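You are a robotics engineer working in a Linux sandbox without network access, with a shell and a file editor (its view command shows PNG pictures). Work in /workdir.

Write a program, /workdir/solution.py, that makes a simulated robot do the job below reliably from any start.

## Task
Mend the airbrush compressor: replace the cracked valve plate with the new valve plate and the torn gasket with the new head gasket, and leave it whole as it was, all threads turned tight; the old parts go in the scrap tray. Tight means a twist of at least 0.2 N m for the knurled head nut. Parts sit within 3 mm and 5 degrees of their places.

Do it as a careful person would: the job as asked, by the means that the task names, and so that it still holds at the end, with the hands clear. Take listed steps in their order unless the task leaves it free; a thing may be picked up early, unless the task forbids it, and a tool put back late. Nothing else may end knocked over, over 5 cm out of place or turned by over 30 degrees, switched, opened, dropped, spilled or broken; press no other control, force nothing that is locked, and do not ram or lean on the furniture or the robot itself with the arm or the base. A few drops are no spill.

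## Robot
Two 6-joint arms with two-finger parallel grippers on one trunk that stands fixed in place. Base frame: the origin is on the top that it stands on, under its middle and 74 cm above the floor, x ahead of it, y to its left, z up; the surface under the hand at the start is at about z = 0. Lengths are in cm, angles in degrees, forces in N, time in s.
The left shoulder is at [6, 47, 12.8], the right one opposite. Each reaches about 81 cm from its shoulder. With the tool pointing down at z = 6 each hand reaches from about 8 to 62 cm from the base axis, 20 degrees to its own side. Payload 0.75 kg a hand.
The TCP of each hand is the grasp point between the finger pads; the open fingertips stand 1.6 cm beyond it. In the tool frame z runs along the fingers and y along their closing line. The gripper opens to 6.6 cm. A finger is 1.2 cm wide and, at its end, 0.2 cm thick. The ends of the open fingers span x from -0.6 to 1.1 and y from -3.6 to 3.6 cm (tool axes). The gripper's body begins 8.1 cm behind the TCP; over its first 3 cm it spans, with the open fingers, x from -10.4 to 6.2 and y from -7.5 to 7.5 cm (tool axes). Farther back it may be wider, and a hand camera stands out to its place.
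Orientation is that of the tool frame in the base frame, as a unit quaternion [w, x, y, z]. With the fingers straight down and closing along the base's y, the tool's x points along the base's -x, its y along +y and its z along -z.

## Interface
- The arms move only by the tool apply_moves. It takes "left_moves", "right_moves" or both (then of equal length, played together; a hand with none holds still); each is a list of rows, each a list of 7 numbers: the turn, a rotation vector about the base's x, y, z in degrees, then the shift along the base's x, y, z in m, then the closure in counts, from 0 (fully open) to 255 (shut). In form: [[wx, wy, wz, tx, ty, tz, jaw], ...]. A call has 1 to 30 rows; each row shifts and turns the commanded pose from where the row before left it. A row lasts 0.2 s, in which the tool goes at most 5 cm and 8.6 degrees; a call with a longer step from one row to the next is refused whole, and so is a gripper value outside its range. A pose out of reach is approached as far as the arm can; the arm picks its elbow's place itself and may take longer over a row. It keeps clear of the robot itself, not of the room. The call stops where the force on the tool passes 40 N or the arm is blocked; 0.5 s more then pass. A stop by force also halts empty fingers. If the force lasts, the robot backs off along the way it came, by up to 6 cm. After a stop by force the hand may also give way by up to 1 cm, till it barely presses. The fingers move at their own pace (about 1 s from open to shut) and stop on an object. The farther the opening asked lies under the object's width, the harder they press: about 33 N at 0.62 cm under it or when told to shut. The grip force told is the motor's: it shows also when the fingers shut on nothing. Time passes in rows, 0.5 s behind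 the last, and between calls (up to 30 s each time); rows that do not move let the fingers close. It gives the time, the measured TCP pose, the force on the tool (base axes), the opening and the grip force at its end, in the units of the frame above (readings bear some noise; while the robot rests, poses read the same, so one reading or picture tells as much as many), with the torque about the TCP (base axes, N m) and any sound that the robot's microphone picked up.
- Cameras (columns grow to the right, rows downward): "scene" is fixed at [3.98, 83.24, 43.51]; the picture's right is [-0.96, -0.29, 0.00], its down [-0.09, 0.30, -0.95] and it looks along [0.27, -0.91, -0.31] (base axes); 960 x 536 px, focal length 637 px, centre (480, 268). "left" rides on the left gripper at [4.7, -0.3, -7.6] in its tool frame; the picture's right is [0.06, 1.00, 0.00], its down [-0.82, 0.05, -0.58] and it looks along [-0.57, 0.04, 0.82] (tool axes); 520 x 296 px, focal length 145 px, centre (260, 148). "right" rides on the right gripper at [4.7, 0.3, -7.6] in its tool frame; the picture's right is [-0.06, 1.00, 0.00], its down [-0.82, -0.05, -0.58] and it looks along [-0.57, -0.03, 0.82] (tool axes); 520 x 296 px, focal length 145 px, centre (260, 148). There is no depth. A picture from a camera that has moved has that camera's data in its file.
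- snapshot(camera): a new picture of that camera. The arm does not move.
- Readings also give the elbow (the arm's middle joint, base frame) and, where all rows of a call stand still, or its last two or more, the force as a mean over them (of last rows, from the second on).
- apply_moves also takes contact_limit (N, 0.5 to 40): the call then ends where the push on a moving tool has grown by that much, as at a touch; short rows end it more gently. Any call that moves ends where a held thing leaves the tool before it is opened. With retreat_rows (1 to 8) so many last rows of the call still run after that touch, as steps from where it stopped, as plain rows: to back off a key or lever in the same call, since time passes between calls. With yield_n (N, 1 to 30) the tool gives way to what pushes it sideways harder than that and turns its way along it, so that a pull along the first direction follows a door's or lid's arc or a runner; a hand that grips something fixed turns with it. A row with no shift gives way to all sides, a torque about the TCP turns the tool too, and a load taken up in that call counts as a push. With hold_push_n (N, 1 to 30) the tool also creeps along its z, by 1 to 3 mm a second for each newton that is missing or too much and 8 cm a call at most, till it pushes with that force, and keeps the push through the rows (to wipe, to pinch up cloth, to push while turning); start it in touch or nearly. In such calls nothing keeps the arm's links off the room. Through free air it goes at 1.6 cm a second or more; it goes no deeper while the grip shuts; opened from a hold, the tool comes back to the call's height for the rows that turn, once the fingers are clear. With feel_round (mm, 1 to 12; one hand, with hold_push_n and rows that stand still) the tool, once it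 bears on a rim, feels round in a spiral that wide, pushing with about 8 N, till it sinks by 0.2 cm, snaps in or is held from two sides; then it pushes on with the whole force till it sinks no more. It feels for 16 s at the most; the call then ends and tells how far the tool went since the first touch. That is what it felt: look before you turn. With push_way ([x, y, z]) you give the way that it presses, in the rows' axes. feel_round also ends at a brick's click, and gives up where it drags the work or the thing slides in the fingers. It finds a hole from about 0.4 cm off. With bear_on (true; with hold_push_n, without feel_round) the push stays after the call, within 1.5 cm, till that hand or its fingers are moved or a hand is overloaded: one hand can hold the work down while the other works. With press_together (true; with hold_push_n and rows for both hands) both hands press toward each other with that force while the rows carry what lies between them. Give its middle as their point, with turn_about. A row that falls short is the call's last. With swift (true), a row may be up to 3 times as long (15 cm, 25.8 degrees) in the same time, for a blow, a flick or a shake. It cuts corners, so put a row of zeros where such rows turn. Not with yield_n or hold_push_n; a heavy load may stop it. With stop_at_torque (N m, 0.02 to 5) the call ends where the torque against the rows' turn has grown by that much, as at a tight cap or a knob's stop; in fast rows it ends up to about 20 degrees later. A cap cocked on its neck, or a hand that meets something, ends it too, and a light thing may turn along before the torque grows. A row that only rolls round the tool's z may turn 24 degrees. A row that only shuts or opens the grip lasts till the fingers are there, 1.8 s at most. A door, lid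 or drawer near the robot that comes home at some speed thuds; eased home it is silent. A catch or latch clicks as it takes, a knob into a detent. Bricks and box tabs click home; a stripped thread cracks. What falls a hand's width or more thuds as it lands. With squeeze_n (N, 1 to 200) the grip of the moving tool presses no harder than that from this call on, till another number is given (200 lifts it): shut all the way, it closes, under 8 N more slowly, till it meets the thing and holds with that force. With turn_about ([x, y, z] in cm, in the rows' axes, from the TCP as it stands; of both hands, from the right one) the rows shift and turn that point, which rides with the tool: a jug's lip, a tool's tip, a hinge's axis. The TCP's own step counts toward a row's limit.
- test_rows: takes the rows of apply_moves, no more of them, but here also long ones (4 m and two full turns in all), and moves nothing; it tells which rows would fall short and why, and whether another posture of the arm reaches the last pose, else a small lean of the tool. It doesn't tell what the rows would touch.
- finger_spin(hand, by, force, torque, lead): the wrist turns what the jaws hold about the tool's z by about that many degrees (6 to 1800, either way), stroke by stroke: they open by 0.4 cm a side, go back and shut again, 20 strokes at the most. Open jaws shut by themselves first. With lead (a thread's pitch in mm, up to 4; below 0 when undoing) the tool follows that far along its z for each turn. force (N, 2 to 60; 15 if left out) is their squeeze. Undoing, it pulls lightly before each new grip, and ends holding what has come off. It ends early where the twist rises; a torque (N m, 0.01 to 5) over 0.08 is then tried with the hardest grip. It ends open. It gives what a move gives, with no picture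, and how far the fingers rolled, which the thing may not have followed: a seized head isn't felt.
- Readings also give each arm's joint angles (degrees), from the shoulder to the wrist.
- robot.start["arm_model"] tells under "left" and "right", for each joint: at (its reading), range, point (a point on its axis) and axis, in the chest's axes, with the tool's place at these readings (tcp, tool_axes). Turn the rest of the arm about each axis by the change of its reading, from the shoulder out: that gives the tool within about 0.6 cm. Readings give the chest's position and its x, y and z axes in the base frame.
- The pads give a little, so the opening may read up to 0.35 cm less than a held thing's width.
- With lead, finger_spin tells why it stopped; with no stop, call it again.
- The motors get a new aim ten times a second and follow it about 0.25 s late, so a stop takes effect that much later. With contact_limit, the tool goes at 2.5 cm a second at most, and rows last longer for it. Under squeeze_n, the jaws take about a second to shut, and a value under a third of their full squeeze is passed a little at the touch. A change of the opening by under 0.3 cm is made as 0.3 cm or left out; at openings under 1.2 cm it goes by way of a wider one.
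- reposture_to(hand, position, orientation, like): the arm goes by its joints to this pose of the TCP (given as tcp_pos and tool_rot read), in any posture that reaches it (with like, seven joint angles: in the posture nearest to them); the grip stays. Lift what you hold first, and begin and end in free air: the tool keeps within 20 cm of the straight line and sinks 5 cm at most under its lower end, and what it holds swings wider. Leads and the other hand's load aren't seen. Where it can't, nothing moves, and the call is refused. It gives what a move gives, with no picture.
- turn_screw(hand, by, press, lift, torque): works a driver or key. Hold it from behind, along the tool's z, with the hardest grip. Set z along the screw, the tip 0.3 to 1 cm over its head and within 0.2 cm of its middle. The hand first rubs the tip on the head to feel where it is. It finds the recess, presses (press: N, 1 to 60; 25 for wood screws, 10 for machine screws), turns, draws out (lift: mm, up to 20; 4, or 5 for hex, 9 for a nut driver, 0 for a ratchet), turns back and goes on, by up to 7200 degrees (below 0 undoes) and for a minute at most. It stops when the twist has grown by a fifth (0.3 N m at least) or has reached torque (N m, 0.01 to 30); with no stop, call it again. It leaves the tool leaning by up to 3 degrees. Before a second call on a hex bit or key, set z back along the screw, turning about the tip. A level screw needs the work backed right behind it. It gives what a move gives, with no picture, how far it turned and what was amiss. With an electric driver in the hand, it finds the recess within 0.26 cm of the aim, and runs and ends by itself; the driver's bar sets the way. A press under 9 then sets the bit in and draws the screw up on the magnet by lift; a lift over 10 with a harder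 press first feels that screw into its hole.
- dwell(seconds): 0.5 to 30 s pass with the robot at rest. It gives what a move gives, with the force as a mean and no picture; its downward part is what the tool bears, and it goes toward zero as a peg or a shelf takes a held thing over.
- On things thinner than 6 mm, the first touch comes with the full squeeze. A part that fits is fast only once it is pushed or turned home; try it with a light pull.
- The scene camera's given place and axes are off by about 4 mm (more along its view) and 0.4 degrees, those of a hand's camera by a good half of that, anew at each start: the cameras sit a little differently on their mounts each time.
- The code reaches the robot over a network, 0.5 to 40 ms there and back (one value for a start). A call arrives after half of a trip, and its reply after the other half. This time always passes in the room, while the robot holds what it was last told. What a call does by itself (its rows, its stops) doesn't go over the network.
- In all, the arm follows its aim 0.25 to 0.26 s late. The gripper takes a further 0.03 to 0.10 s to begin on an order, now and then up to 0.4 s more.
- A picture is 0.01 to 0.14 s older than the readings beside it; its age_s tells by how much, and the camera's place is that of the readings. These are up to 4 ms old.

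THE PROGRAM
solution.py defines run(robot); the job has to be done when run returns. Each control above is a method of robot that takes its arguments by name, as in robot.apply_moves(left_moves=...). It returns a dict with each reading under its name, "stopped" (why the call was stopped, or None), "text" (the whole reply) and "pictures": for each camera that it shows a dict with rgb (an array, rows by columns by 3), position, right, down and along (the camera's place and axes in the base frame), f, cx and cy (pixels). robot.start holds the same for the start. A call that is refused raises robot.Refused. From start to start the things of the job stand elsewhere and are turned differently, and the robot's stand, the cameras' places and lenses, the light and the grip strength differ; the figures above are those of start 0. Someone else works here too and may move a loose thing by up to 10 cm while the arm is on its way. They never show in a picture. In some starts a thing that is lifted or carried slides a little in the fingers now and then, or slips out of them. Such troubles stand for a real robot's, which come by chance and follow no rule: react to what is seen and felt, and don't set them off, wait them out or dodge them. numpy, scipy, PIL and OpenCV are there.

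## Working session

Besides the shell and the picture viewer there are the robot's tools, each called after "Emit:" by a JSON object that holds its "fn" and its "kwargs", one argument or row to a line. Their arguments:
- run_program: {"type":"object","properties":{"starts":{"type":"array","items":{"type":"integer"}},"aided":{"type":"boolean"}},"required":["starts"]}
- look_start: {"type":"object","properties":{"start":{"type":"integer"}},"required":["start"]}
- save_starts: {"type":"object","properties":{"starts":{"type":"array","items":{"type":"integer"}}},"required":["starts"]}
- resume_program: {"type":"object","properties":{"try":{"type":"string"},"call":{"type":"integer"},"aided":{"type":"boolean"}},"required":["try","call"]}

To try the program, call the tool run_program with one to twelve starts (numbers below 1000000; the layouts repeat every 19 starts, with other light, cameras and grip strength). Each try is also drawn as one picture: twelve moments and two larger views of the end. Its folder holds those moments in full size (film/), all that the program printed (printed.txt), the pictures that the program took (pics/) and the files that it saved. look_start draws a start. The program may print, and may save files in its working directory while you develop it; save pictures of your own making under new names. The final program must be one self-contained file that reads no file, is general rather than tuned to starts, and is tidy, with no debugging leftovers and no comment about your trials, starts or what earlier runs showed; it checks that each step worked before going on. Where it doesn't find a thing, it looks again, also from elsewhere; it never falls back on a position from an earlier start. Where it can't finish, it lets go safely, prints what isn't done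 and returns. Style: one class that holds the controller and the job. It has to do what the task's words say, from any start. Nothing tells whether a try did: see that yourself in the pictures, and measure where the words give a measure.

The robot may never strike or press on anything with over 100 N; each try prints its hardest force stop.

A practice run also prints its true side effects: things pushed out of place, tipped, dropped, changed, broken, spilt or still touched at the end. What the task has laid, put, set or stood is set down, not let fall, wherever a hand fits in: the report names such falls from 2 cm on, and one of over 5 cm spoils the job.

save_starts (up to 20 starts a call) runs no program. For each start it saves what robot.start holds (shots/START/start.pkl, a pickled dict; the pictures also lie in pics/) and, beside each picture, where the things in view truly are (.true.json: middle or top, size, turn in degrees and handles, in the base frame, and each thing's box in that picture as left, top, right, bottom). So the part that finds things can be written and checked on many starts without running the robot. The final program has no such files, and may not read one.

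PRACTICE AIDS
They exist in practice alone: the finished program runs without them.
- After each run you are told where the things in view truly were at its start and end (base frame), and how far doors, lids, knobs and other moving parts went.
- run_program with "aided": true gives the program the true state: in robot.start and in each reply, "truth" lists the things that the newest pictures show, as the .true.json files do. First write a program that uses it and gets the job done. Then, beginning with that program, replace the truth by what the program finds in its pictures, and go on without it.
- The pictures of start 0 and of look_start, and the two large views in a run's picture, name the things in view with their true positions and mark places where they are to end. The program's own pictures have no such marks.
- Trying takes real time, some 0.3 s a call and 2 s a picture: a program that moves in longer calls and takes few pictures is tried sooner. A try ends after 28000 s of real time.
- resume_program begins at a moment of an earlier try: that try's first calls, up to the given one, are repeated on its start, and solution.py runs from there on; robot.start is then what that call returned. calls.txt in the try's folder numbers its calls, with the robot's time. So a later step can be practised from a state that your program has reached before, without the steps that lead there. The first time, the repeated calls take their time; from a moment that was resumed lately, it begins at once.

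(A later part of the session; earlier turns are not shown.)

```bash
cd /workdir/w; sed -n 420,860p core.py
```

```text
                hull = cv2.convexHull(pixels.astype('f4'), returnPoints=False)[:, 0]
                cv2.fillConvexPoly(canvas, np.round(pixels[hull] * 32 + 8).astype('i4'), k, shift=4)
                outlines[k] = corners[hull], pixels[hull]
        return canvas, outlines, np.r_[np.argsort(order), -1]

    def hidden(self, picture, shapes, border):
        """The pixels that these shapes hide, with a border."""
        covered = (self.paint(picture, shapes)[0][::2, ::2] >= 0).astype('u1')
        return cv2.dilate(covered, np.ones((2 * border + 1,) * 2, 'u1'))

    def edges(self, picture, model, seen, others):
        """Samples along the model's visible edges: points, pixels, outward normals, inner and outer shade."""
        shapes = [(moved(seen, corners), shade, layer) for corners, shade, layer in model] + others
        shades = np.array([SHADES.index(shape[1]) for shape in shapes] + [TABLE])
        canvas, outlines, rank = self.paint(picture, shapes)
        samples = [np.zeros((0, 8))]
        for k, (corners, pixels) in outlines.items():
            sides = np.roll(pixels, -1, 0) - pixels
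            lengths = norm(sides, axis=1)
            ends = np.r_[0, np.cumsum(lengths)]
            if k >= len(model) or shades[k] >= MIRROR or corners[:, 2].min() < .5 or ends[-1] < 15:
                continue
            count = max(12, int(ends[-1] / 3))
            along = (np.arange(count) + .5) * ends[-1] / count
            side = np.searchsorted(ends, along) - 1
            part = ((along - ends[side]) / lengths[side])[:, None]
            first, second = corners[side], np.roll(corners, -1, 0)[side]
            deep = part * first[:, 2:] / (part * first[:, 2:] + (1 - part) * second[:, 2:])
            samples.append(np.c_[first + deep * (second - first), pixels[side] + part * sides[side],
                                 sides[side, ::-1] * [1, -1] / lengths[side, None], np.full(count, k)])
        samples = np.vstack(samples)
        samples = samples[((samples[:, 3:5] > 3) & (samples[:, 3:5] < np.array(canvas.shape[::-1]) / 2 - 4)).all(1)]
        points, pixels, normals, owner = samples[:, :3], samples[:, 3:5], samples[:, 5:7], samples[:, 7].astype(int)
        inner, outer = (canvas[tuple(np.round((pixels + step * normals) * 2 + .5).astype(int).T[::-1])]
                        for step in (-1, 1.5))
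        shown = ((inner == owner) & (rank[outer] < rank[owner])
                 & (shades[outer] != shades[owner]) & (shades[outer] != MASK))
        return moved(inv(seen), points[shown]), pixels[shown], normals[shown], shades[owner[shown]], shades[outer[shown]]

    @staticmethod
    def agreement(picture, pixels, normals, inner, outer, gap=2.):
        """How well the colours on both sides of edges are those expected, from 0 to 1."""
        likeness = picture['likeness']
        last = np.array(likeness.shape[1::-1]) - 1
        within, beyond = (np.moveaxis(np.clip(np.round(pixels + step * normals).astype(int), 0, last), -1, 0)[::-1]
                          for step in (-gap, gap))
        return (.6 * np.maximum(likeness[(*within, inner)] - likeness[(*beyond, inner)], 0)
                + .4 * np.maximum(likeness[(*beyond, outer)] - likeness[(*within, outer)], 0))

    def slide(self, picture, model, seen, others, span):
        """Shifts a model across the picture to where it agrees best. Returns the agreement and the new pose."""
        _, pixels, normals, inner, outer = self.edges(picture, model, seen, others)
        if len(pixels) < 10:
            return 0, seen
        shifts = lattice(range(-span, span + 1, 2), range(-span, span + 1, 2), [0])[:, :2]
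        scores = self.agreement(picture, pixels + shifts[:, None], normals, inner, outer, 2.5).mean(1)
        old, new = (np.r_[pixels.mean(0) + shift - picture['centre'], picture['focal']]
                    for shift in (0, shifts[scores.argmax()]))
        return scores.max(), pose(turn=np.degrees(np.cross(old, new) / norm(old) / norm(new))) @ seen

    def trace(self, picture, pixels, normals, inner, outer, span):
        """The best real edge across each expected one, and its weight."""
        steps = np.arange(-span - 1.5, span + 1.51, .25)
        line = pixels[:, None] + steps[:, None] * normals[:, None]
        aside = .8 * normals[:, None, ::-1] * [1, -1]
        colours = sum(self.sample(picture['rgb'], line + k * aside, cv2.INTER_CUBIC) for k in (-1, 0, 1)) / 3
        contrast, steps, line = norm(colours[:, 8:] - colours[:, :-8], axis=2), steps[4:-4], line[:, 4:-4]
        peak = np.zeros_like(contrast)
        peak[:, 1:-1] = (contrast[:, 1:-1] >= contrast[:, 2:]) & (contrast[:, 1:-1] > contrast[:, :-2])
        merit = peak * np.minimum(contrast / 40, 1) * (
            self.agreement(picture, line, normals[:, None], inner[:, None], outer[:, None]) + .1)
        best, rows = (merit * np.exp(-.5 * (steps / span) ** 2)).argmax(1), np.arange(len(pixels))
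        weight = np.minimum(1.6 * merit[rows, best], 1) * (contrast[rows, best] > 12)
        light = np.maximum(colours, 0) ** 2.2           # the lens blurs light, so edges lie where that changes most
        contrast = norm(light[:, 8:] - light[:, :-8], axis=2)
        best = np.clip((contrast * (abs(np.arange(len(steps)) - best[:, None]) <= 1)).argmax(1), 1, len(steps) - 2)
        before, at, after = (contrast[rows, best + k] for k in (-1, 0, 1))
        offset = steps[best] + .25 * np.clip(.5 * (before - after) / np.minimum(before - 2 * at + after, -1e-6), -1, 1)
        return pixels + offset[:, None] * normals, weight

    def fit(self, picture, model, seen, others, expected, prior):
        """Fits a model to the picture's edges. Returns the match, its pose in the camera and that pose's weights."""
        scale = picture['focal'] / norm(seen[:3, 3])
        for span in (np.clip(.7 * scale, 6, 10), 5, 3, 2, 1.5, 1.5):
            points, pixels, normals, inner, outer = self.edges(picture, model, seen, others)
            if len(points) < 10:
                return 0, seen, None
            found, merit = self.trace(picture, pixels, normals, inner, outer, span)
            for _ in range(3):
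                now = moved(seen, points)
                miss = ((self.project(picture, now) - found) * normals).sum(1)
                slopes = np.c_[normals, -(normals * now[:, :2]).sum(1) / now[:, 2]] * picture['focal'] / now[:, 2:]
                slopes = slopes @ seen[:3, :3]
                slopes = np.c_[slopes, np.radians(np.cross(points, slopes))]
                weight = merit / (1 + (miss / max(.3 * span, .06 * scale)) ** 2)
                weights = slopes.T @ (slopes * weight[:, None])
                step = -np.linalg.solve(weights + prior,
                                        slopes.T @ (weight * miss) + prior @ twist_of(inv(expected) @ seen))
                seen = seen @ pose(step[:3], step[3:])
        return weight.sum() / (len(weight) + 4), seen, weights

    def leeway(self, name):
        """How far a thing's shift and turn may be off what is expected, along its own axes."""
        if name == 'compressor':
            return 2, 2, 2, 3, 3, 8
        if name == 'scrap tray':
            return 3, 3, .2, .2, .2, 10
        bearer = self.things[name][0]
        if not self.is_round(name):
            return (1, .15, .5, 1, 6, 1.5) if bearer in HANDS else (2, 2, 1, 1.5, 1.5, 10)
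        # A picture tells little of the height of so small a part.
        if self.on_its_side(name):
            return .1, 2, 2, 10, .2, .2
        return (.5, .15, .01, .2, .2, .2) if bearer in HANDS else (2, 2, .01 if bearer == 'compressor' else .1, .2, .2, .2)

    def best_fit(self, picture, name, guesses, span):
        """The best fit of a thing near any of these poses."""
        if not guesses:
            return 0, None, None
        camera, others = self.camera(picture), self.scenery(picture, name)
        if name == 'compressor':
            model = self.compressor_shapes()
        else:
            model = [(corners, shade, layer + guesses[0][2, 3]) for corners, shade, layer in self.part_shapes(name)]
        guesses, prior = [inv(camera) @ guess for guess in guesses], np.diag(1 / np.square(self.leeway(name)))
        best = self.fit(picture, model, guesses[0], others, guesses[0], prior)
        enough = (MATCH + 2 * SURE) / 3 if name == 'compressor' else SURE       # its rounded edges show less well
        for scales in ((1,), (.88, 1.1))[:1 if name == 'scrap tray' else 2]:
            if best[0] < enough:
                starts = [(*self.slide(picture, model, pose(guess[:3, 3] * (scale - 1)) @ guess, others, span), guess)
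                          for guess in guesses for scale in scales]
                for _, start, guess in sorted(starts, key=lambda start: -start[0])[:3]:
                    best = max(best, self.fit(picture, model, start, others, guess, prior), key=lambda fit: fit[0])
        return best

    def sight(self, picture, name, span=10):
        """Fits a thing near where it is expected, and notes its pose if it is there. Returns the match, or 0."""
        guesses = [self.where(name)]
        if name in self.borne_by(picture['hand']):      # it may have slid along the fingers
            guesses += [guesses[0] @ flat(share * PARTS[name].length, 0) for share in (-.22, -.11, .11, .22)]
        match, seen, weights = self.best_fit(picture, name, guesses, span)
        return match * (match > MATCH and self.accept(picture, name, seen, weights))

    def accept(self, picture, name, seen, weights):
        place = self.camera(picture) @ seen
        if name == 'scrap tray':
            place = flat(*place[:2, 3], bearing(place[:, 0]))
        if name != 'compressor':
            self.note(name, self.things[name][0], place)
            return True
        if not self.located:
            self.state[24:] = *place[:2, 3], bearing(place[:, 0])
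        self.state[26] = bearing(place[:, 0]) + wrap(self.state[26] - bearing(place[:, 0]))
        learnt = self.learn(picture, seen, weights)
        self.located |= learnt
        return learnt

    def unexplained(self, picture, name, level):
        """The pixels where a thing at that level could show: all but what stands higher or is of its colour."""
        colour = PARTS[name].colour if name in PARTS else None
        kin = next((group for group in KINDRED if colour in group), (colour,))
        shapes = [shape for shape in self.scenery(picture, name) if shape[1] in kin or shape[2] > level + 2.9]
        return (1 - self.hidden(picture, shapes, 1)).astype('f4')

    def candidates(self, picture, name, marks, near, radius, level=0):
        """Level poses at which the picture shows these marks (shade, height, x, length, width), each with a score."""
        camera, shown = self.camera(picture), self.unexplained(picture, name, level)
        cell = max(.2, marks[0][4] / 12)
        steps = np.arange(-radius, radius, cell)
        plane = np.stack(np.meshgrid(near[0] + steps, near[1] + steps, [level]), -1)[:, :, 0]
        yaws = np.arange(0, 360 if len(marks) > 1 else 180, 180 if self.is_round(name) else 10)
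        scores = np.zeros((len(yaws), len(steps), len(steps)), 'f4')
        for shade, height, x, length, width in marks:
            pixels = self.project(picture, moved(inv(camera), plane + [0, 0, height]))
            visible = self.sample(shown, pixels)
            chart = self.sample(picture['likeness'][..., SHADES.index(shade)].astype('f4'), pixels) * visible
            half = int((abs(x) + np.hypot(length, width) / 2) / cell) + 5
            offsets = np.stack(np.meshgrid(*[np.arange(-half, half + 1) * cell] * 2), -1)
            for score, yaw in zip(scores, yaws):
                beyond = (abs(offsets @ flat(0, 0, yaw)[:2, :2] - [x, 0]) - [length / 2, width / 2]).max(-1)
                within, ring = beyond < -cell / 2, (beyond > cell) & (beyond < 4 * cell)
                for image, kernel in ((1.25 * chart - .25 * visible, within), (-chart, ring)):
                    score += cv2.filter2D(image, -1, kernel / kernel.sum() / len(marks), borderType=cv2.BORDER_CONSTANT)
        score = scores.max(0) * (norm(plane[..., :2] - camera[:2, 3], axis=-1) < 1.6 * (camera[2, 3] - level))
        peaks = np.argwhere((score > .12) & (score == cv2.dilate(score, np.ones((13, 13), 'u1'))))
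        peaks = sorted(map(tuple, peaks), key=lambda peak: -score[peak])[:4]
        return [(score[peak], flat(*plane[peak][:2], yaws[scores[(..., *peak)].argmax()], level)) for peak in peaks]

    def search(self, pictures, name, near=(28, 0), radius=48, least=MATCH):
        """Looks for a thing anywhere on the table within that distance of a point, and notes its best match."""
        before = self.things.get(name)
        if name == 'compressor':
            marks = [('blue', 8, 8, 7, 8.5), ('dark', 8, -7.5, 5.5, 7.5), ('metal', 7, -12.8, 3, 4)]
            marks += [(PARTS[part].colour, PARTS[part].seat + PARTS[part].height, PARTS[part].along, *PARTS[part][:2])
                      for part in self.borne_by(name) if part in NUTS]
        else:
            marks = [(PARTS[name].colour, PARTS[name].height, 0, *PARTS[name][:2])]
            yaw = bearing(self.where(name if before else 'compressor')[:, 0])
            self.things[name] = ('table', self.where(name) if before else np.eye(4))
        fits = []
        for picture in pictures:
            found = self.candidates(picture, name, marks, near, radius)
            if name == 'compressor':
                guesses = [guess @ flat(0, 0, turn) for _, guess in found for turn in (-16, -8, 0, 8, 16)]
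            else:       # of a thing's two look-alike turns the lesser is taken
                guesses = [flat(*guess[:2, 3], yaw + wrap(bearing(guess[:, 0]) - yaw, 180)) for _, guess in found]
            match, seen, weights = self.best_fit(picture, name, guesses, 14 if name == 'compressor' else 4)
            if match > least:
                fits.append((match * found[0][0], picture, name, seen, weights))
        if fits:
            return self.accept(*max(fits, key=lambda fit: fit[0])[1:])
        self.things.pop(name, None)
        if before:
            self.things[name] = before
        return False

    def suspects(self, picture, name):
        """Where a fallen part might lie, on the table or on the compressor, each place with a score."""
        part, camera = PARTS[name], self.camera(picture)
        areas = [(camera[:2, 3], 40, 0)] + [(self.state[24:26], radius, level) for radius, level in ((14, 10), (7, 17))]
        return [found for area in areas if area[2] < camera[2, 3] - 9
                for found in self.candidates(picture, name, [(part.colour, part.height, 0, *part[:2])], *area)]

    def triangulate(self, pictures, name, place):
        """Fits a part to several pictures in turn, its height and tilt free. Returns the match and its pose."""
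        self.things[name] = ('astray', place)
        shapes, spread, matches = self.part_shapes(name), np.diag([2., 2, 2, 12, 12, 12]) ** 2, []
        for picture in pictures * 2:
            camera, others = self.camera(picture), self.scenery(picture, name)
            model = [(corners, shade, layer + self.middle(name, place)[2]) for corners, shade, layer in shapes]
            expected = inv(camera) @ place
            start = self.slide(picture, model, expected, others, 8 if len(matches) < len(pictures) else 2)[1]
            match, seen, weights = self.fit(picture, model, start, others, expected, inv(spread))
            matches.append(match)
            if match > .2:
                place, spread = camera @ seen, inv(inv(spread) + weights) + np.diag([.1] * 3 + [1] * 3) ** 2
        return np.mean(sorted(matches[len(pictures):])[-2:]), place

    def attitude(self, pictures, name, guess):
        """How a fallen part lies near a level pose: the best match of all ways, and that pose."""
        if self.is_round(name):
            starts = [self.turned(name, guess @ flat(0, 0, yaw, .3), (0, 90, 0)) for yaw in (0, 45, 90, 135)]
        else:
            starts = [self.turned(name, raised(guess, 1), turn) for turn in ((20, 0, 0), (-20, 0, 0), (0, 15, 0), (0, -15, 0))]
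        return max((self.triangulate(pictures, name, start) for start in [guess] + starts), key=lambda fit: fit[0])

    def chart(self, picture):
        """Notes where the picture shows bare table and where not."""
        camera = self.camera(picture)
        pixels = self.project(picture, moved(inv(camera), GRID))
        shown = self.sample(1 - self.hidden(picture, self.scenery(picture), 5), pixels, cv2.INTER_NEAREST) > 0
        shown &= norm(GRID[..., :2] - camera[:2, 3], axis=-1) < 1.3 * camera[2, 3]
        bare = self.sample(cv2.medianBlur(picture['likeness'][..., TABLE].astype('f4'), 5), pixels) > .3
        self.free[shown] = bare[shown]

    # ---------------------------------------------------------------- moving

    def play(self, hand, poses, stride=8.4, **options):
        """Leads the commanded pose through these poses. Returns why the arm stopped, if it did."""
        aim, rows, aims = self.aim[hand], [], []
        for goal in poses:
            shift, turn = goal[:3, 3] - aim[:3, 3], turn_of(goal @ inv(aim))
            count = int(max(norm(shift) / 4.8, norm(turn) / stride)) + 1
            shift, turn = np.round(shift / count, 2), np.round(turn / count, 2)
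            for _ in range(count):
                aim = pose(aim[:3, 3] + shift, turn) @ pose(-aim[:3, 3]) @ aim
                aims.append(aim)
                rows.append([*turn.tolist(), *(shift / 100).tolist(), self.jaw[hand]])
        stopped = None
        while rows and not stopped:
            self.reading = self.robot.apply_moves(**{hand + '_moves': rows[:30]}, **options)
            stopped = self.reading['stopped']
            self.aim[hand] = self.command_for(hand, self.tool(hand), self.joints(hand)) if stopped else aims[:30][-1]
            rows, aims = rows[30:], aims[30:]
            for name in self.borne_by(hand):
                if not self.grips(hand, name):
                    self.note(name, 'table', self.where(name))
                    raise self.missed(name, 'has slipped out of the fingers')
        return stopped

    def grips(self, hand, name):
        return abs(self.reading[hand + '_grip_width'] - PARTS[name].width + .1) < .45

    def set_opening(self, hand, width):
        self.jaw[hand] = int(round(255 * np.clip(1 - width / OPEN, 0, 1)))

    def open_to(self, hand, width):
        self.set_opening(hand, width)
        self.play(hand, [self.aim[hand]])

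    def shut(self, hand, name, squeeze=200):
        self.set_opening(hand, 0)
        self.play(hand, [self.aim[hand]], squeeze_n=squeeze)
        if not self.grips(hand, name):
            self.play(hand, [self.aim[hand]] * 3)
        if not self.grips(hand, name):
            raise LookupError(f'the fingers did not shut on the {name}')

    @staticmethod
    def arm_line(hand, tool):
        """From the shoulder to the wrist."""
        return tool[:3, 3] - WRIST * tool[:3, 2] - SHOULDER[hand]

    def reachable(self, hand, tool):
        """The tool leant outward about its TCP as far as the arm needs to reach it."""
        for _ in range(60):
            line = self.arm_line(hand, tool)
            if norm(line) <= REACH + .1:
                break
            tool = pose(tool[:3, 3], .5 * np.cross(line, [0, 0, 1]) / norm(line[:2])) @ pose(-tool[:3, 3]) @ tool
        return tool

    @staticmethod
    def stance(hand, tool):
        """A tool pose as x, y, z, its lean about x and y, and its yaw off the arm's bearing."""
        lean = np.cross([0, 0, -1], tool[:3, 2])
        lean *= tilt_of(tool @ DOWN) / max(norm(lean), 1e-9)
        yaw = bearing((pose(turn=-lean) @ tool @ DOWN)[:, 0]) - bearing(tool[:3, 3] - SHOULDER[hand])
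        return np.r_[tool[:3, 3], lean[:2], wrap(yaw)]

    @staticmethod
    def from_stance(hand, stance):
        yaw = stance[5] + bearing(np.subtract(stance[:3], SHOULDER[hand]))
        return pose(stance[:3], (*stance[3:5], 0)) @ flat(0, 0, yaw) @ DOWN

    def wrist_yaw(self, hand):
        """The last joint's angle, counter-clockwise from above."""
        return self.joints(hand)[5] * (1 if hand == 'left' else -1)

    def obstacles(self, without=()):
        """Upright blocks: the way into their frame, their lower and upper x and y, and their top."""
        blocks = [(np.eye(4), (-5.5, -5.5), (5.5, 5.5), 9), (np.eye(4), (-20, -4), (2.5, 4), 18)]    # the trunk
        if self.located:
            frame = inv(self.where('compressor'))
            blocks += [(frame, (-4.8, -3), (4.8, 3), STUD_TIP + .1), (frame, (-14.4, -5), (14.4, 5), 10.6),
                       (frame, (7, -9.2), (11.5, 0), 10.2)]
        for name in self.borne_by('table'):
            if name not in without:
                place, half = self.where(name), np.array(PARTS[name][:2]) / 2
                blocks.append((inv(place), -half, half, place[2, 3] + PARTS[name].height))
        return blocks

    def hand_points(self, hand, tool, opening, carrying=True):
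        """Points on the underside of the fingers, the hand, the forearm and what is held."""
        half = opening / 2
        points = [lattice((-.7, 1.2), (-half - out, half + out), (z,)) for out, z in ((.3, 1.6), (2, -1.2), (4, -4))]
        points.append(lattice(np.linspace(-10.4, 6.2, 5), np.linspace(-7.5, 7.5, 5), (-7.8,)))
        for name in self.borne_by(hand) * carrying:
            x, y = np.array(PARTS[name][:2]) / 2
            points.append(moved(self.things[name][1], lattice((-x, 0, x), (-y, y), (0,))))
        forearm = SHOULDER[hand] + np.linspace(.5, 1, 9)[:, None] * self.arm_line(hand, tool) - [0, 0, 4]
        return np.vstack([moved(tool, np.vstack(points)), forearm])

    @staticmethod
    def intrusion(points, blocks, margin):
        """How far the points have to rise to be over all blocks that they come that near."""
        depth = -np.inf
        for frame, low, high, top in blocks:
            within = moved(frame, points)[:, :2]
            within = ((within > np.subtract(low, margin)) & (within < np.add(high, margin))).all(1)
            depth = max(depth, top - points[within, 2].min(initial=np.inf))
        return depth

    def travel(self, hand, goal, descend=True):
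        """Goes to a true tool pose: straight up, over all that is in the way, and straight down if it is to descend."""
        start, end = self.stance(hand, self.tool(hand)), self.stance(hand, goal)
        start[5] = self.wrist_yaw(hand) + wrap(start[5] - self.wrist_yaw(hand))
        way = end - start
        path = np.linspace(start, end, int(max(norm(way[:3]) / 2.8, norm(way[3:]) / 7)) + 2)
        blocks = self.obstacles() + [(np.eye(4), (-99, -99), (99, 99), 2.6)]
        needed = []
        for stance in path:
            points = self.hand_points(hand, self.from_stance(hand, stance), self.reading[hand + '_grip_width'])
            needed.append(stance[2] + max(0, self.intrusion(points, blocks, 2.5) + 1.7))
        path[:, 2] = (needed - 1.2 * norm(path[:, None, :2] - path[:, :2], axis=2)).max(1)
        rise, fall = (np.linspace(a, b, int(abs(a[2] - b[2]) / 2) + 2) for a, b in ((start, path[0]), (path[-1], end)))
        joints, aims = self.joints(hand), []
        for stance in (*rise[1:-1], *path[int(path[0, 2] < start[2] + .5):], *(fall[1:] if descend else ())):
            tool = self.reachable(hand, self.from_stance(hand, stance))
            joints = self.inverse(hand, tool, joints)
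            aims.append(self.command_for(hand, tool, joints))
        stopped = self.play(hand, aims)
        miss = twist_of(inv(tool) @ self.tool(hand))
        if not stopped and (norm(miss[:3]) > 2 or norm(miss[3:]) > 2):     # the command is not where it was reckoned
            self.aim[hand] = self.command_for(hand, self.tool(hand), self.joints(hand))
            stopped = self.play(hand, aims[-1:]) if norm(miss[:3]) < 5 else 'out of reach'
        if stopped:
            raise LookupError(f'the {hand} arm did not arrive ({stopped})')

    def command_for(self, hand, tool, joints):
        """The command under which the arm, with its errors and its sag, comes to rest at a true tool pose."""
        sag = np.array([0, -.026 * norm(self.arm_line(hand, tool)[:2]), -.35, 0, 0, 0])
        return self.displacement(hand, joints, sag - self.state[self.share(hand)[:6]]) @ tool

    def reposture(self, hand, goal):
        """Goes by the joints, in free air; afterwards the commanded pose is known exactly."""
        x, y, z, w = Rotation.from_matrix(goal[:3, :3]).as_quat().tolist()
        self.reading = self.robot.reposture_to(hand=hand, position=goal[:3, 3].tolist(), orientation=[w, x, y, z],
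                                               like=[float(angle) for angle in self.reading[hand + '_joint angles']])
        self.aim[hand] = goal

    def nudge(self, hand, goal, rise, slack=0., lean=True):
        """One step: shifts the command up or down and toward the upright line through the goal.

        With slack the hand is guided by something, and sideways errors up to that size are let be.
        """
        now, aim = self.tool(hand), self.aim[hand]
        goal = self.reachable(hand, raised(goal, now[2, 3] + rise - goal[2, 3]))
        miss, turn = np.r_[goal[:2, 3] - now[:2, 3], 0], turn_of(goal @ inv(now))
        if slack:
            shift = .4 * miss * max(0, 1 - slack / max(norm(miss), 1e-9))
        else:
            # The waist only turns once its command leads by its dead band.
            line = self.arm_line(hand, self.read_pose(hand))
            side = np.cross([0, 0, 1], line) / norm(line[:2])
            side *= np.sign(miss @ side)
            lead = (self.arm_line(hand, aim) - line) @ side
            shift = .7 * miss + side * max(0, .0042 * norm(line[:2]) - lead) * (miss @ side > .04)
        spin = (turn @ now[:3, 2]) * now[:3, 2]
        turn = .6 * spin * (norm(spin) > .3 + 10 * slack) + .7 * (turn - spin) * (norm(turn - spin) > (.5 if lean else 1.5))
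        aim = pose(aim[:3, 3] + shift + [0, 0, rise], turn) @ pose(-aim[:3, 3]) @ aim
        return self.play(hand, [aim, aim])

    def lower(self, hand, goal, until, longest=1., slack=0., lean=True):
        """Comes down on a tool pose until it is that far above it, or bears on something. Returns the height."""
        lowest, idle = np.inf, 0
        while True:
            height = self.tool(hand)[2, 3] - goal[2, 3]
            if height < lowest - .06:
                lowest, idle = height, 0
            if height < until + .07:
                return height
            if idle > (.5 if height < .3 else 1.2) or self.reading[hand + '_wrist_force'][2] > TOUCH:
                self.play(hand, [raised(self.aim[hand], idle + .1)])
                return height
            step = np.clip(.45 * (height - max(until, 0)), .15, longest)
            if self.nudge(hand, goal, -step, slack, lean and height - max(until, 0) > .5):
                return height
            idle += step

    def settle(self, hand, goal, within, rise=None):
```

```bash
cd /workdir/w; sed -n 860,1369p core.py
```

```text
    def settle(self, hand, goal, within, rise=None):
        """Brings the hand that near a tool pose or, rising by given steps, that near the upright line through it."""
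        for _ in range(7):
            miss = goal[:3, 3] - self.tool(hand)[:3, 3]
            if norm(miss * [1, 1, .45 * (rise is None)]) > within:
                self.nudge(hand, goal, .7 * miss[2] if rise is None else rise, lean=False)

    def lift(self, hand, by, slack=0.):
        """Rises straight up. False if something holds the hand down."""
        goal = self.tool(hand)
        highest, idle = -np.inf, 0
        while True:
            height = self.tool(hand)[2, 3] - goal[2, 3]
            if height > highest + .15:
                highest, idle = height, 0
            if height > by - .3:
                return True
            if idle > 2 or self.nudge(hand, goal, .7, slack, False):
                return False
            idle += .7

    def stand_aside(self, hand):
        rest = self.from_stance(hand, (30, .94 * SHOULDER[hand][1], 28, 0, 0, 0))
        if norm(self.tool(hand)[:3, 3] - rest[:3, 3]) > 5:
            self.travel(hand, rest)
            self.reposture(hand, self.aim[hand])

    def take_turn(self, hand):
        """Makes room for a hand."""
        self.stand_aside(HANDS[1 - HANDS.index(hand)])

    @staticmethod
    def nearest(place):
        """The hands, the nearer one first."""
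        return sorted(HANDS, key=lambda hand: norm(place[:2, 3] - SHOULDER[hand][:2]))

    # ---------------------------------------------------------------- finding things

    @staticmethod
    def outlooks(hand):
        """Tool poses from which a hand's camera sees its half of the table."""
        side = np.sign(SHOULDER[hand][1])
        return [pose((x, y * side, 31), (0, lean, 0)) @ DOWN for x, y, lean in ((22, 26, 18), (25, 20, 0), (38, 20, 0))]

    def views(self, hand, place, height, yaws):
        """Pictures of a place from above it, or from as near as the hand gets."""
        line = place[:2, 3] - SHOULDER[hand][:2]
        span = np.sqrt((REACH - 1) ** 2 - (height + WRIST - SHOULDER[hand][2]) ** 2)
        spot = SHOULDER[hand][:2] + line * np.clip(norm(line) - 2, 18, span) / norm(line)
        self.take_turn(hand)
        for yaw in yaws:
            self.travel(hand, self.from_stance(hand, (*spot, height, 0, 0, yaw)), False)
            yield self.look(hand)

    def survey(self):
        """Finds the compressor, learns both arms' errors from it, and finds the spares, the tray and free room."""
        pictures = []
        for hand in HANDS:
            self.reposture(hand, self.outlooks(hand)[0])
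        for hand in HANDS:
            for outlook in self.outlooks(hand):
                self.travel(hand, outlook)
                pictures.append(self.look(hand))
        if not self.search(pictures, 'compressor'):
            self.hunt('compressor')
        for hand in self.nearest(self.where('compressor'))[::-1]:
            sights = 0
            for picture in self.views(hand, self.where('compressor'), 25, (0, 50, 100, -50, -100)):
                sights += self.sight(picture, 'compressor', span=24) or self.search([picture], 'compressor')
            if sights < 2:
                raise RuntimeError(f'the {hand} camera does not make out the compressor')
        for picture in pictures:
            self.chart(picture)
        for name in (*SPARES, 'scrap tray'):
            if not self.search(pictures, name):
                self.hunt(name)

    def hunt(self, name):
        """Looks for a thing from above its last place, then from all round."""
        known = self.located if name == 'compressor' else name in self.things
        last = self.where(name) if known else flat(30, 0)
        for hand in self.nearest(last):
            for height, radius in ((16, 16), (26, 48)) if name != 'compressor' else ((26, 48),):
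                for picture in self.views(hand, last, height, (0, 90, -90)):
                    if self.search([picture], name, last[:2, 3], radius):
                        return
            for outlook in self.outlooks(hand):
                self.travel(hand, outlook)
                if self.search([self.look(hand)], name):
                    return
        raise RuntimeError(f'the {name} is nowhere to be seen')

    def review(self, name):
        """Finds the tray or the compressor afresh, from high above."""
        last = self.where(name)
        for picture in self.views(self.nearest(last)[0], last, 28, (0, 90, -90)):
            if self.search([picture], name, last[:2, 3], 24):
                return
        self.hunt(name)

    def retrieve(self, name):
        """Finds a lost part: on the studs if it was over them, else wherever it lies."""
        if name == 'compressor':
            return self.review(name)
        last, seat = self.where(name), self.destination(name, 'fit')
        if norm(last[:2, 3] - seat[:2, 3]) < 3:
            self.note(name, 'compressor', seat)
            for picture in self.views(self.nearest(seat)[0], seat, 23, (0, 60, -60)):
                if self.sits(picture, name):
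                    return
        self.note(name, 'table', flat(*last[:2, 3], bearing(last[:, 0])))
        self.hunt(name)

    def sits(self, picture, name):
        """Whether the picture shows a part of the compressor right where it is noted."""
        seat = self.things[name]
        seen = self.sight(picture, name)
        off = twist_of(inv(seat[1]) @ self.things[name][1])
        self.things[name] = seat
        return seen > (MATCH if name in NUTS else .45) and norm(off[:2]) < .4 and abs(off[2]) < .35 and norm(off[3:5]) < 5

    def confirm(self, picture, name, tolerance=2.):
        """Makes sure that a thing is about where it was taken to be, and notes exactly where."""
        before = self.where(name)
        match = self.sight(picture, name)
        if match < (MATCH if name == 'compressor' else SURE):
            if not (self.search([picture], name, before[:2, 3], 16, max(MATCH, match + .08)) or match):
                raise self.missed(name, 'is not seen')
        change = twist_of(inv(before) @ self.where(name))
        if norm(change[:2]) > tolerance or (abs(change[5]) > 12 and not self.is_round(name)):
            raise LookupError(f'the {name} has moved')

    # ---------------------------------------------------------------- planning

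    @staticmethod
    def hold(name, lean, yaw=0):
        """The tool's pose in a part's frame: across its middle, the fingertips near its underside."""
        part = PARTS[name]
        tips = part.spare + .6 * abs(np.sin(np.radians(lean)))
        depth = FINGERTIP - (part.height / 2 - tips) / np.cos(np.radians(lean))
        return flat(0, 0, yaw, part.height / 2) @ pose(turn=(0, -lean, 0)) @ DOWN @ pose((0, 0, -depth))

    @staticmethod
    def headroom(place):
        """From how far above a part's place the hand comes down on it."""
        return (STUD_TIP + 1.9 if place[2, 3] > 10 else max(5.5, place[2, 3] + 4)) - place[2, 3]

    @staticmethod
    def opening_for(name):
        return min(OPEN, PARTS[name].width + 1.6)

    def workable(self, hand, name, place, hold, margin):
        """The place, for a round part turned to suit, if the hand can work there with that hold; else None."""
        places = [place]
        if self.is_round(name):
            outward = bearing(place[:3, 3] - SHOULDER[hand])
            places = [flat(*place[:2, 3], outward + off, place[2, 3]) for off in (0, 30, -30, 60, -60, 90, -90, 140, -140)]
        blocks = self.obstacles((name, 'scrap tray') if self.in_tray(place) else (name,))
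        for place in places:
            tool = place @ hold
            lines = [self.arm_line(hand, raised(tool, height)) for height in (0, self.headroom(place))]
            spare = max(margin, 0) * (place[2, 3] < 10)
            inmost = min(norm(lines[0][:2]), norm(tool[:2, 3] - SHOULDER[hand][:2]) + 1.5)
            if (norm(lines[1]) > REACH - spare or inmost < CLOSEST + margin
                    or abs(self.stance(hand, tool)[5]) > 155 - 5 * spare):
                continue
            points = self.hand_points(hand, raised(tool, max(0, -place[2, 3])), self.opening_for(name), False)
            if place[2, 3] > 10 or self.intrusion(points, blocks, margin) < .3 - .3 * margin:
                return place
        return None

    def in_tray(self, place):
        return (abs((inv(self.where('scrap tray')) @ place)[:3, 3]) < [9, 7, 2.5]).all()

    def plan(self, hand, name, start, end, steepest, margin):
        """A hold with which the hand can bring a part from start to end, with both places; or None.

        A part is laid down with a wider margin than it takes to pick it up again.
        """
        if name in self.borne_by(hand):
            hold = inv(self.things[name][1])
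            end = self.workable(hand, name, end, hold, .7)
            return None if end is None else (hold, start, end)
        upper = start if start[2, 3] > end[2, 3] else end
        ahead = 180 * (abs(self.stance(hand, upper @ DOWN)[5]) > 90)
        for lean in sorted(range(-steepest, steepest + 1, 4), key=lambda lean: abs(lean - .1)):
            for yaw in (0,) if self.is_round(name) else (ahead, 180 - ahead):
                hold = self.hold(name, lean, yaw)
                first = self.workable(hand, name, start, hold, margin)
                last = None if first is None else self.workable(hand, name, end, hold, MARGIN)
                if last is not None:
                    return hold, first, last
        return None

    def spots(self, name, hands):
        """Free places on the table where these hands may lay a part down, the handiest first."""
        free = self.free.copy()
        for frame, low, high, _ in self.obstacles((name,)):
            within = moved(frame, GRID)[..., :2]
            free &= ((within < low) | (within > high)).any(-1)
        room = cv2.distanceTransform(np.pad(free, 1).astype('u1'), cv2.DIST_L2, 5)[1:-1:3, 1:-1:3] * CELL
        points, needed = GRID[::3, ::3, :2], 3.5 if self.is_round(name) else 5.5
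        reach = np.array([norm(points - SHOULDER[hand][:2], axis=-1) for hand in hands])
        cost = 4 * np.maximum(needed + 2 - room, 0) + 2 * np.maximum(reach.max(0) - 44, 0)
        cost += .3 * norm(points - self.where('compressor')[:2, 3], axis=-1) + .3 * np.maximum(points[..., 0] - 25, 0)
        if len(hands) == 1:     # the middle is kept for passing parts from hand to hand
            cost += 2 * np.maximum(16 - abs(points[..., 1]), 0)
        usable = (room > needed) & (reach.max(0) < 62) & (reach.min(0) > CLOSEST + 2)
        return points[usable][np.argsort(cost[usable])][:60]

    def destination(self, name, errand):
        if errand == 'fit':
            return self.where('compressor') @ raised(self.seat(name), THREAD * (name in NUTS))
        taken = [self.things[other][1][0, 3] for other in self.borne_by('scrap tray')]
        return self.where('scrap tray') @ flat(np.copysign(3.4, -taken[0]) if taken else 3.2, 0, 90, .4)

    def route(self, name, errand):
        """The next leg of an errand ('park', 'fit' or 'scrap'): its hand, its plan and what it does."""
        start, bearer = self.where(name), self.things[name][0]
        hands = [bearer] if bearer in HANDS else self.nearest(start)
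        yaw = bearing(start[:, 0])
        if errand == 'park':
            for hand in hands:
                for limits in LIMITS:
                    for spot in self.spots(name, [hand]):
                        for turn in (0, 45, -45, 90)[:1 if self.is_round(name) else 4]:
                            plan = self.plan(hand, name, start, flat(*spot, yaw + turn), *limits)
                            if plan:
                                return hand, plan, errand
            raise RuntimeError(f'there is no room to lay the {name} down')
        end = self.destination(name, errand)
        ends = [end] if errand == 'fit' else [end, end @ flat(0, 0, 180)]
        for limits in LIMITS:
            for hand in sorted(hands, key=self.nearest(end).index):
                for end in ends:
                    plan = self.plan(hand, name, start, end, *limits)
                    if plan:
                        return hand, plan, errand
            giver, taker = hands[0], self.nearest(end)[0]
            for spot in self.spots(name, (giver, taker)):
                for turn in (-90, -60, -120, -30, -150, 0):
                    relay = flat(*spot, yaw + wrap(turn - yaw, 180))
                    plan = self.plan(giver, name, start, relay, *limits)
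                    if plan and any(self.onward(taker, name, relay, end, limits[0]) for end in ends):
                        return giver, plan, 'park'
        raise RuntimeError(f'neither hand can bring the {name} to its place')

    def onward(self, hand, name, start, end, steepest):
        """Whether the hand could go on with a part once it lies at start."""
        before, self.things[name] = self.things[name], ('table', start)
        plan = self.plan(hand, name, start, end, steepest, MARGIN)
        self.things[name] = before
        return plan is not None

    # ---------------------------------------------------------------- handling parts

    def carry(self, name, errand):
        """Does an errand with a part, in as many legs as it takes."""
        for _ in range(4):
            if self.things[name][0] == {'park': 'table', 'fit': 'compressor', 'scrap': 'scrap tray'}[errand]:
                return
            hand, (hold, start, end), leg = self.route(name, errand)
            self.take_turn(hand)
            if name not in self.borne_by(hand):
                self.note(name, self.things[name][0], start)
                self.pick(hand, name, hold)
            {'park': self.set_down, 'fit': self.put_on_studs, 'scrap': self.put_in_tray}[leg](hand, name, end)
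        raise LookupError(f'the {name} has not got to its place')

    def pick(self, hand, name, hold):
        fitted = self.things[name][0] == 'compressor'
        landmark = 'compressor' if fitted else name
        self.set_opening(hand, self.opening_for(name))
        self.travel(hand, raised(self.where(name) @ hold, self.headroom(self.where(name))))
        self.confirm(self.look(hand), landmark)
        self.lower(hand, self.level(name) @ hold, PARTS[name].height + .9)
        self.confirm(self.look(hand), landmark, .7)
        if self.lower(hand, self.level(name) @ hold, 0) > .7:
            raise LookupError(f'the fingers met something beside the {name}')
        self.settle(hand, self.level(name) @ hold, .2, 0)
        self.shut(hand, name)
        grip = twist_of(inv(hold) @ inv(self.level(name)) @ self.tool(hand))
        seated = self.things[name]
        self.things[name] = (hand, inv(hold @ pose(grip[:3] * [1, 0, 1], grip[3:] * [0, 1, 0])))
        if not self.lift(hand, self.headroom(self.where(name)) if fitted else 1.5, .06 * fitted):
            self.lower(hand, self.frame(seated[0]) @ seated[1] @ hold, 0, slack=.1)
            self.things[name] = seated
            raise LookupError(f'the {name} does not come off')
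        self.sight(self.look(hand), name)

    def level(self, name):
        """A thing's pose, taken as level unless it plainly is not."""
        place = self.where(name)
        return place if tilt_of(place) > 4 else flat(*place[:2, 3], bearing(place[:, 0]), place[2, 3])

    def tool_for(self, name, place):
        """The tool pose that puts the held part at that place."""
        return place @ inv(self.things[name][1])

    def let_go(self, hand, name, bearer, place, room):
        tool = self.tool_for(name, place)
        self.note(name, bearer, place)
        self.open_to(hand, PARTS[name].width + room)
        self.settle(hand, tool, .2, .05)
        self.lift(hand, PARTS[name].height + 1.5)

    def set_down(self, hand, name, place, in_tray=False):
        self.travel(hand, raised(self.tool_for(name, place), 3.5))
        self.sight(self.look(hand), name)
        if self.lower(hand, self.tool_for(name, place), -1) > (1.3 if in_tray else .8):
            self.free[norm(GRID - place[:3, 3], axis=-1) < 4] = False
            raise LookupError(f'something is in the way of the {name}')
        self.let_go(hand, name, 'table', self.level(name), .7 if in_tray else 1.4)
        self.confirm(self.look(hand), name)

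    def put_in_tray(self, hand, name, place):
        self.set_down(hand, name, place, True)
        self.review('scrap tray')
        if not self.in_tray(self.where(name)):
            raise LookupError(f'the {name} is not in the tray')
        self.note(name, 'scrap tray', self.where(name))

    def scrap(self, name):
        self.review('scrap tray')
        self.carry(name, 'scrap')

    def put_on_studs(self, hand, name, place):
        """Brings the held part over the studs, feels it onto them, lets it down and checks that it sits."""
        seat = inv(self.where('compressor')) @ place
        entry = STUD_TIP - seat[2, 3]

        def goal(aside=(0, 0)):
            return self.tool_for(name, self.where('compressor') @ seat @ flat(*aside))

        def watch():
            picture = self.look(hand)
            self.sight(picture, name)
            self.confirm(picture, 'compressor')

        self.travel(hand, raised(goal(), entry + 1.9))
        for aside in PROBES:
            watch()
            self.lower(hand, goal(aside), entry + 1, .3)
            watch()
            self.lower(hand, goal(aside), entry + .45, .15, lean=False)
            watch()
            self.settle(hand, goal(aside), .05, -.03)
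            height = self.lower(hand, goal(aside), entry - .7, .15, lean=False)
            if self.is_round(name):
                holes = [(0, 0, 0)]
                if height > entry + .15:    # it hangs lower in the fingers than was thought
                    self.note(name, hand, raised(self.where(name), entry - height))
            else:
                holes = [(-STUD, 0, 0), (STUD, 0, 0)]
                self.sight(self.look(hand), name)
            if moved(self.where(name), holes)[:, 2].max() < STUD_TIP - .4:
                break
            self.lift(hand, 2.2)
        else:
            raise LookupError(f'the {name} does not go onto the studs')
        if self.lower(hand, goal(aside), -1, .7, .08, False) > (.35 if name in NUTS else .5):
            raise LookupError(f'the {name} sticks on the studs')
        self.let_go(hand, name, 'compressor', self.where('compressor') @ seat, 1.4)
        self.check_seat(hand, name)

    def check_seat(self, hand, name):
        picture = self.look(hand)
        if not (self.sight(picture, 'compressor') and self.sits(picture, name)):
            raise self.missed(name, 'is not seen in its place')

    # ---------------------------------------------------------------- turning nuts

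    def reach_nut(self, name, way):
        """Sets the open fingers round a nut, wound back for a stroke. Returns the hand and the TCP's height."""
        hand = self.nearest(self.where(name))[0]

        def goal(height=0):
            bottom = self.things[name][1][2, 3] - PITCH * self.wound[name] / 360
            centre = moved(self.where('compressor'), (PARTS[name].along, 0, bottom + .65))
            tool = self.reachable(hand, self.from_stance(hand, (*centre + [0, 0, .6], 0, 0, -160 * way)))
            return raised(pose(centre - tool[:3, 3] - .6 * tool[:3, 2]) @ tool, height)

        self.take_turn(hand)
        self.set_opening(hand, 4.2)
        self.travel(hand, goal(3.8))
        self.confirm(self.look(hand), 'compressor')
        self.lower(hand, goal(), 1.9)
        self.confirm(self.look(hand), 'compressor')
        if self.lower(hand, goal(), 0) > .4:
            raise LookupError(f'the fingers met something beside the {name}')
        self.settle(hand, goal(), .12)
        return hand, goal()[2, 3]

    def roll(self, hand, by, stride=23., pitch=0., **options):
        """Rolls the tool counter-clockwise (seen from above) about its own axis, following a thread."""
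        angles = np.linspace(0, -by, int(abs(by) / stride) + 2)[1:]
        self.play(hand, [self.aim[hand] @ flat(0, 0, angle, pitch * angle / 360) for angle in angles], 23.9, **options)

    def twist(self, hand):
        """The torque against a clockwise roll, with the wrist's friction."""
        return -self.read_pose(hand)[:3, 2] @ self.reading[hand + '_ft_torque']

    def unscrew(self, name):
        if self.things[name][0] == 'compressor':
            hand, _ = self.reach_nut(name, 1)
            for stroke in range(8):
                self.shut(hand, name, 15 if stroke else 200)
                self.roll(hand, STROKE, 23 if stroke else 6, PITCH)
                self.open_to(hand, 3.6)
                self.roll(hand, -STROKE)
            self.things[name], self.wound[name] = ('compressor', raised(self.seat(name), THREAD)), 0
            self.lift(hand, 2.5)
        self.carry(name, 'park')

    def stroke(self, hand, name, friction, summit):
        """Turns a nut clockwise, by smaller steps the nearer its seat. True once it bears the full twist.

        The light compressor may turn along with a tight nut, so less twist is asked the longer the strain lasts.
        """
        self.shut(hand, name, 10)
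        track, steps, twists, strain = [], [], [0], 0
        while sum(steps) < STROKE:
            near = strain or self.wound[name] > .85 * TURNS
            steps.append(min(1.5 if twists[-1] > .1 else 6 if near else 45, STROKE - sum(steps)))
            self.roll(hand, -steps[-1], 9, PITCH, squeeze_n=200 if near else 10)
            self.wound[name] += steps[-1]
            track.append(self.tool(hand)[:2, 3])
            twists.append(self.twist(hand) - friction)
            strain += steps[-1] * (twists[-1] > .16)
            if min(twists[-2:]) > TIGHT - .002 * strain:
                return True
            if strain > 45 or self.reading[hand + '_grip_width'] < PARTS[name].width - .42:
                raise LookupError(f'the {name} is not held well enough')
        self.open_to(hand, 3.6)
        self.roll(hand, STROKE)
        goal = self.tool(hand)                  # the hand has circled round the nut's axis
        goal[:3, 3] = *np.average(track, 0, steps), summit - min(PITCH * self.wound[name] / 360, THREAD)
        self.settle(hand, goal, .12)
        return False

    def screw_on(self, name):
        self.carry(name, 'fit')
        hand, height = self.reach_nut(name, -1)
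        summit, idling = height + PITCH * self.wound[name] / 360, []
        for _ in range(5):
            self.roll(hand, -1.5)
            idling.append(self.twist(hand))
        if not any(self.stroke(hand, name, max(np.median(idling), .08), summit) for _ in range(10)):
            raise LookupError(f'the {name} does not get tight')
        self.open_to(hand, 3.6)
        self.lift(hand, 2.5)
        if self.wound[name] < .6 * TURNS:
            self.unscrew(name)
            raise LookupError(f'the {name} jammed before it was down')
        self.things[name], self.wound[name] = ('compressor', self.seat(name)), 0
        self.sight(self.look(hand), 'compressor')
        self.stand_aside(hand)

    # ---------------------------------------------------------------- the job

    def steps(self):
        """What is to be done, in order: its wording, its method and that one's arguments."""
        return ([('look round', self.survey)]
                + [(f'take the {name} off', self.unscrew, name) for name in NUTS]
                + [(f'take the {name} off', self.carry, name, 'park') for name in SLEEVES + COVERS]
                + [(f'scrap the {name}', self.scrap, name) for name in SCRAP]
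                + [(f'fit the {name}', self.carry, name, 'fit') for name in SPARES + COVERS[::-1] + SLEEVES]
                + [(f'screw the {name} tight', self.screw_on, name) for name in NUTS])

    def free_hands(self):
        """Opens fingers that hold no part, and lays a held part down."""
        for hand in HANDS:
            if self.jaw[hand] == 255 and not self.borne_by(hand):
                self.open_to(hand, self.reading[hand + '_grip_width'] + 1.1)
            for name in self.borne_by(hand):
                place = inv(self.where('compressor')) @ self.where(name)
                if norm(place[:2, 3]) < 4:
                    self.lift(hand, self.headroom(place), .06)
                self.carry(name, 'park')

    def persist(self, step, *arguments):
        """Does a step; after a trouble frees the hands, finds what is lost and begins anew. True if it is done."""
        for _ in range(10):
            try:
                self.free_hands()
                while self.lost:
                    self.retrieve(self.lost[0])
                    self.lost.pop(0)
                step(*arguments)
                return True
            except LookupError as trouble:
                print(f'Once more: {trouble}.')
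            except (RuntimeError, self.robot.Refused) as trouble:
                print(f'Giving up: {trouble}.')
                break
        self.lost.clear()
        return False

    def mend(self):
        steps = self.steps()
        while steps and self.persist(*steps[0][1:]):
            print(f'Done: {steps.pop(0)[0]}.')
        if steps:
            print(f'Not done: {", ".join(step[0] for step in steps)}.')
        for hand in HANDS:
            self.persist(self.stand_aside, hand)


def run(robot):
    Mender(robot).mend()
```

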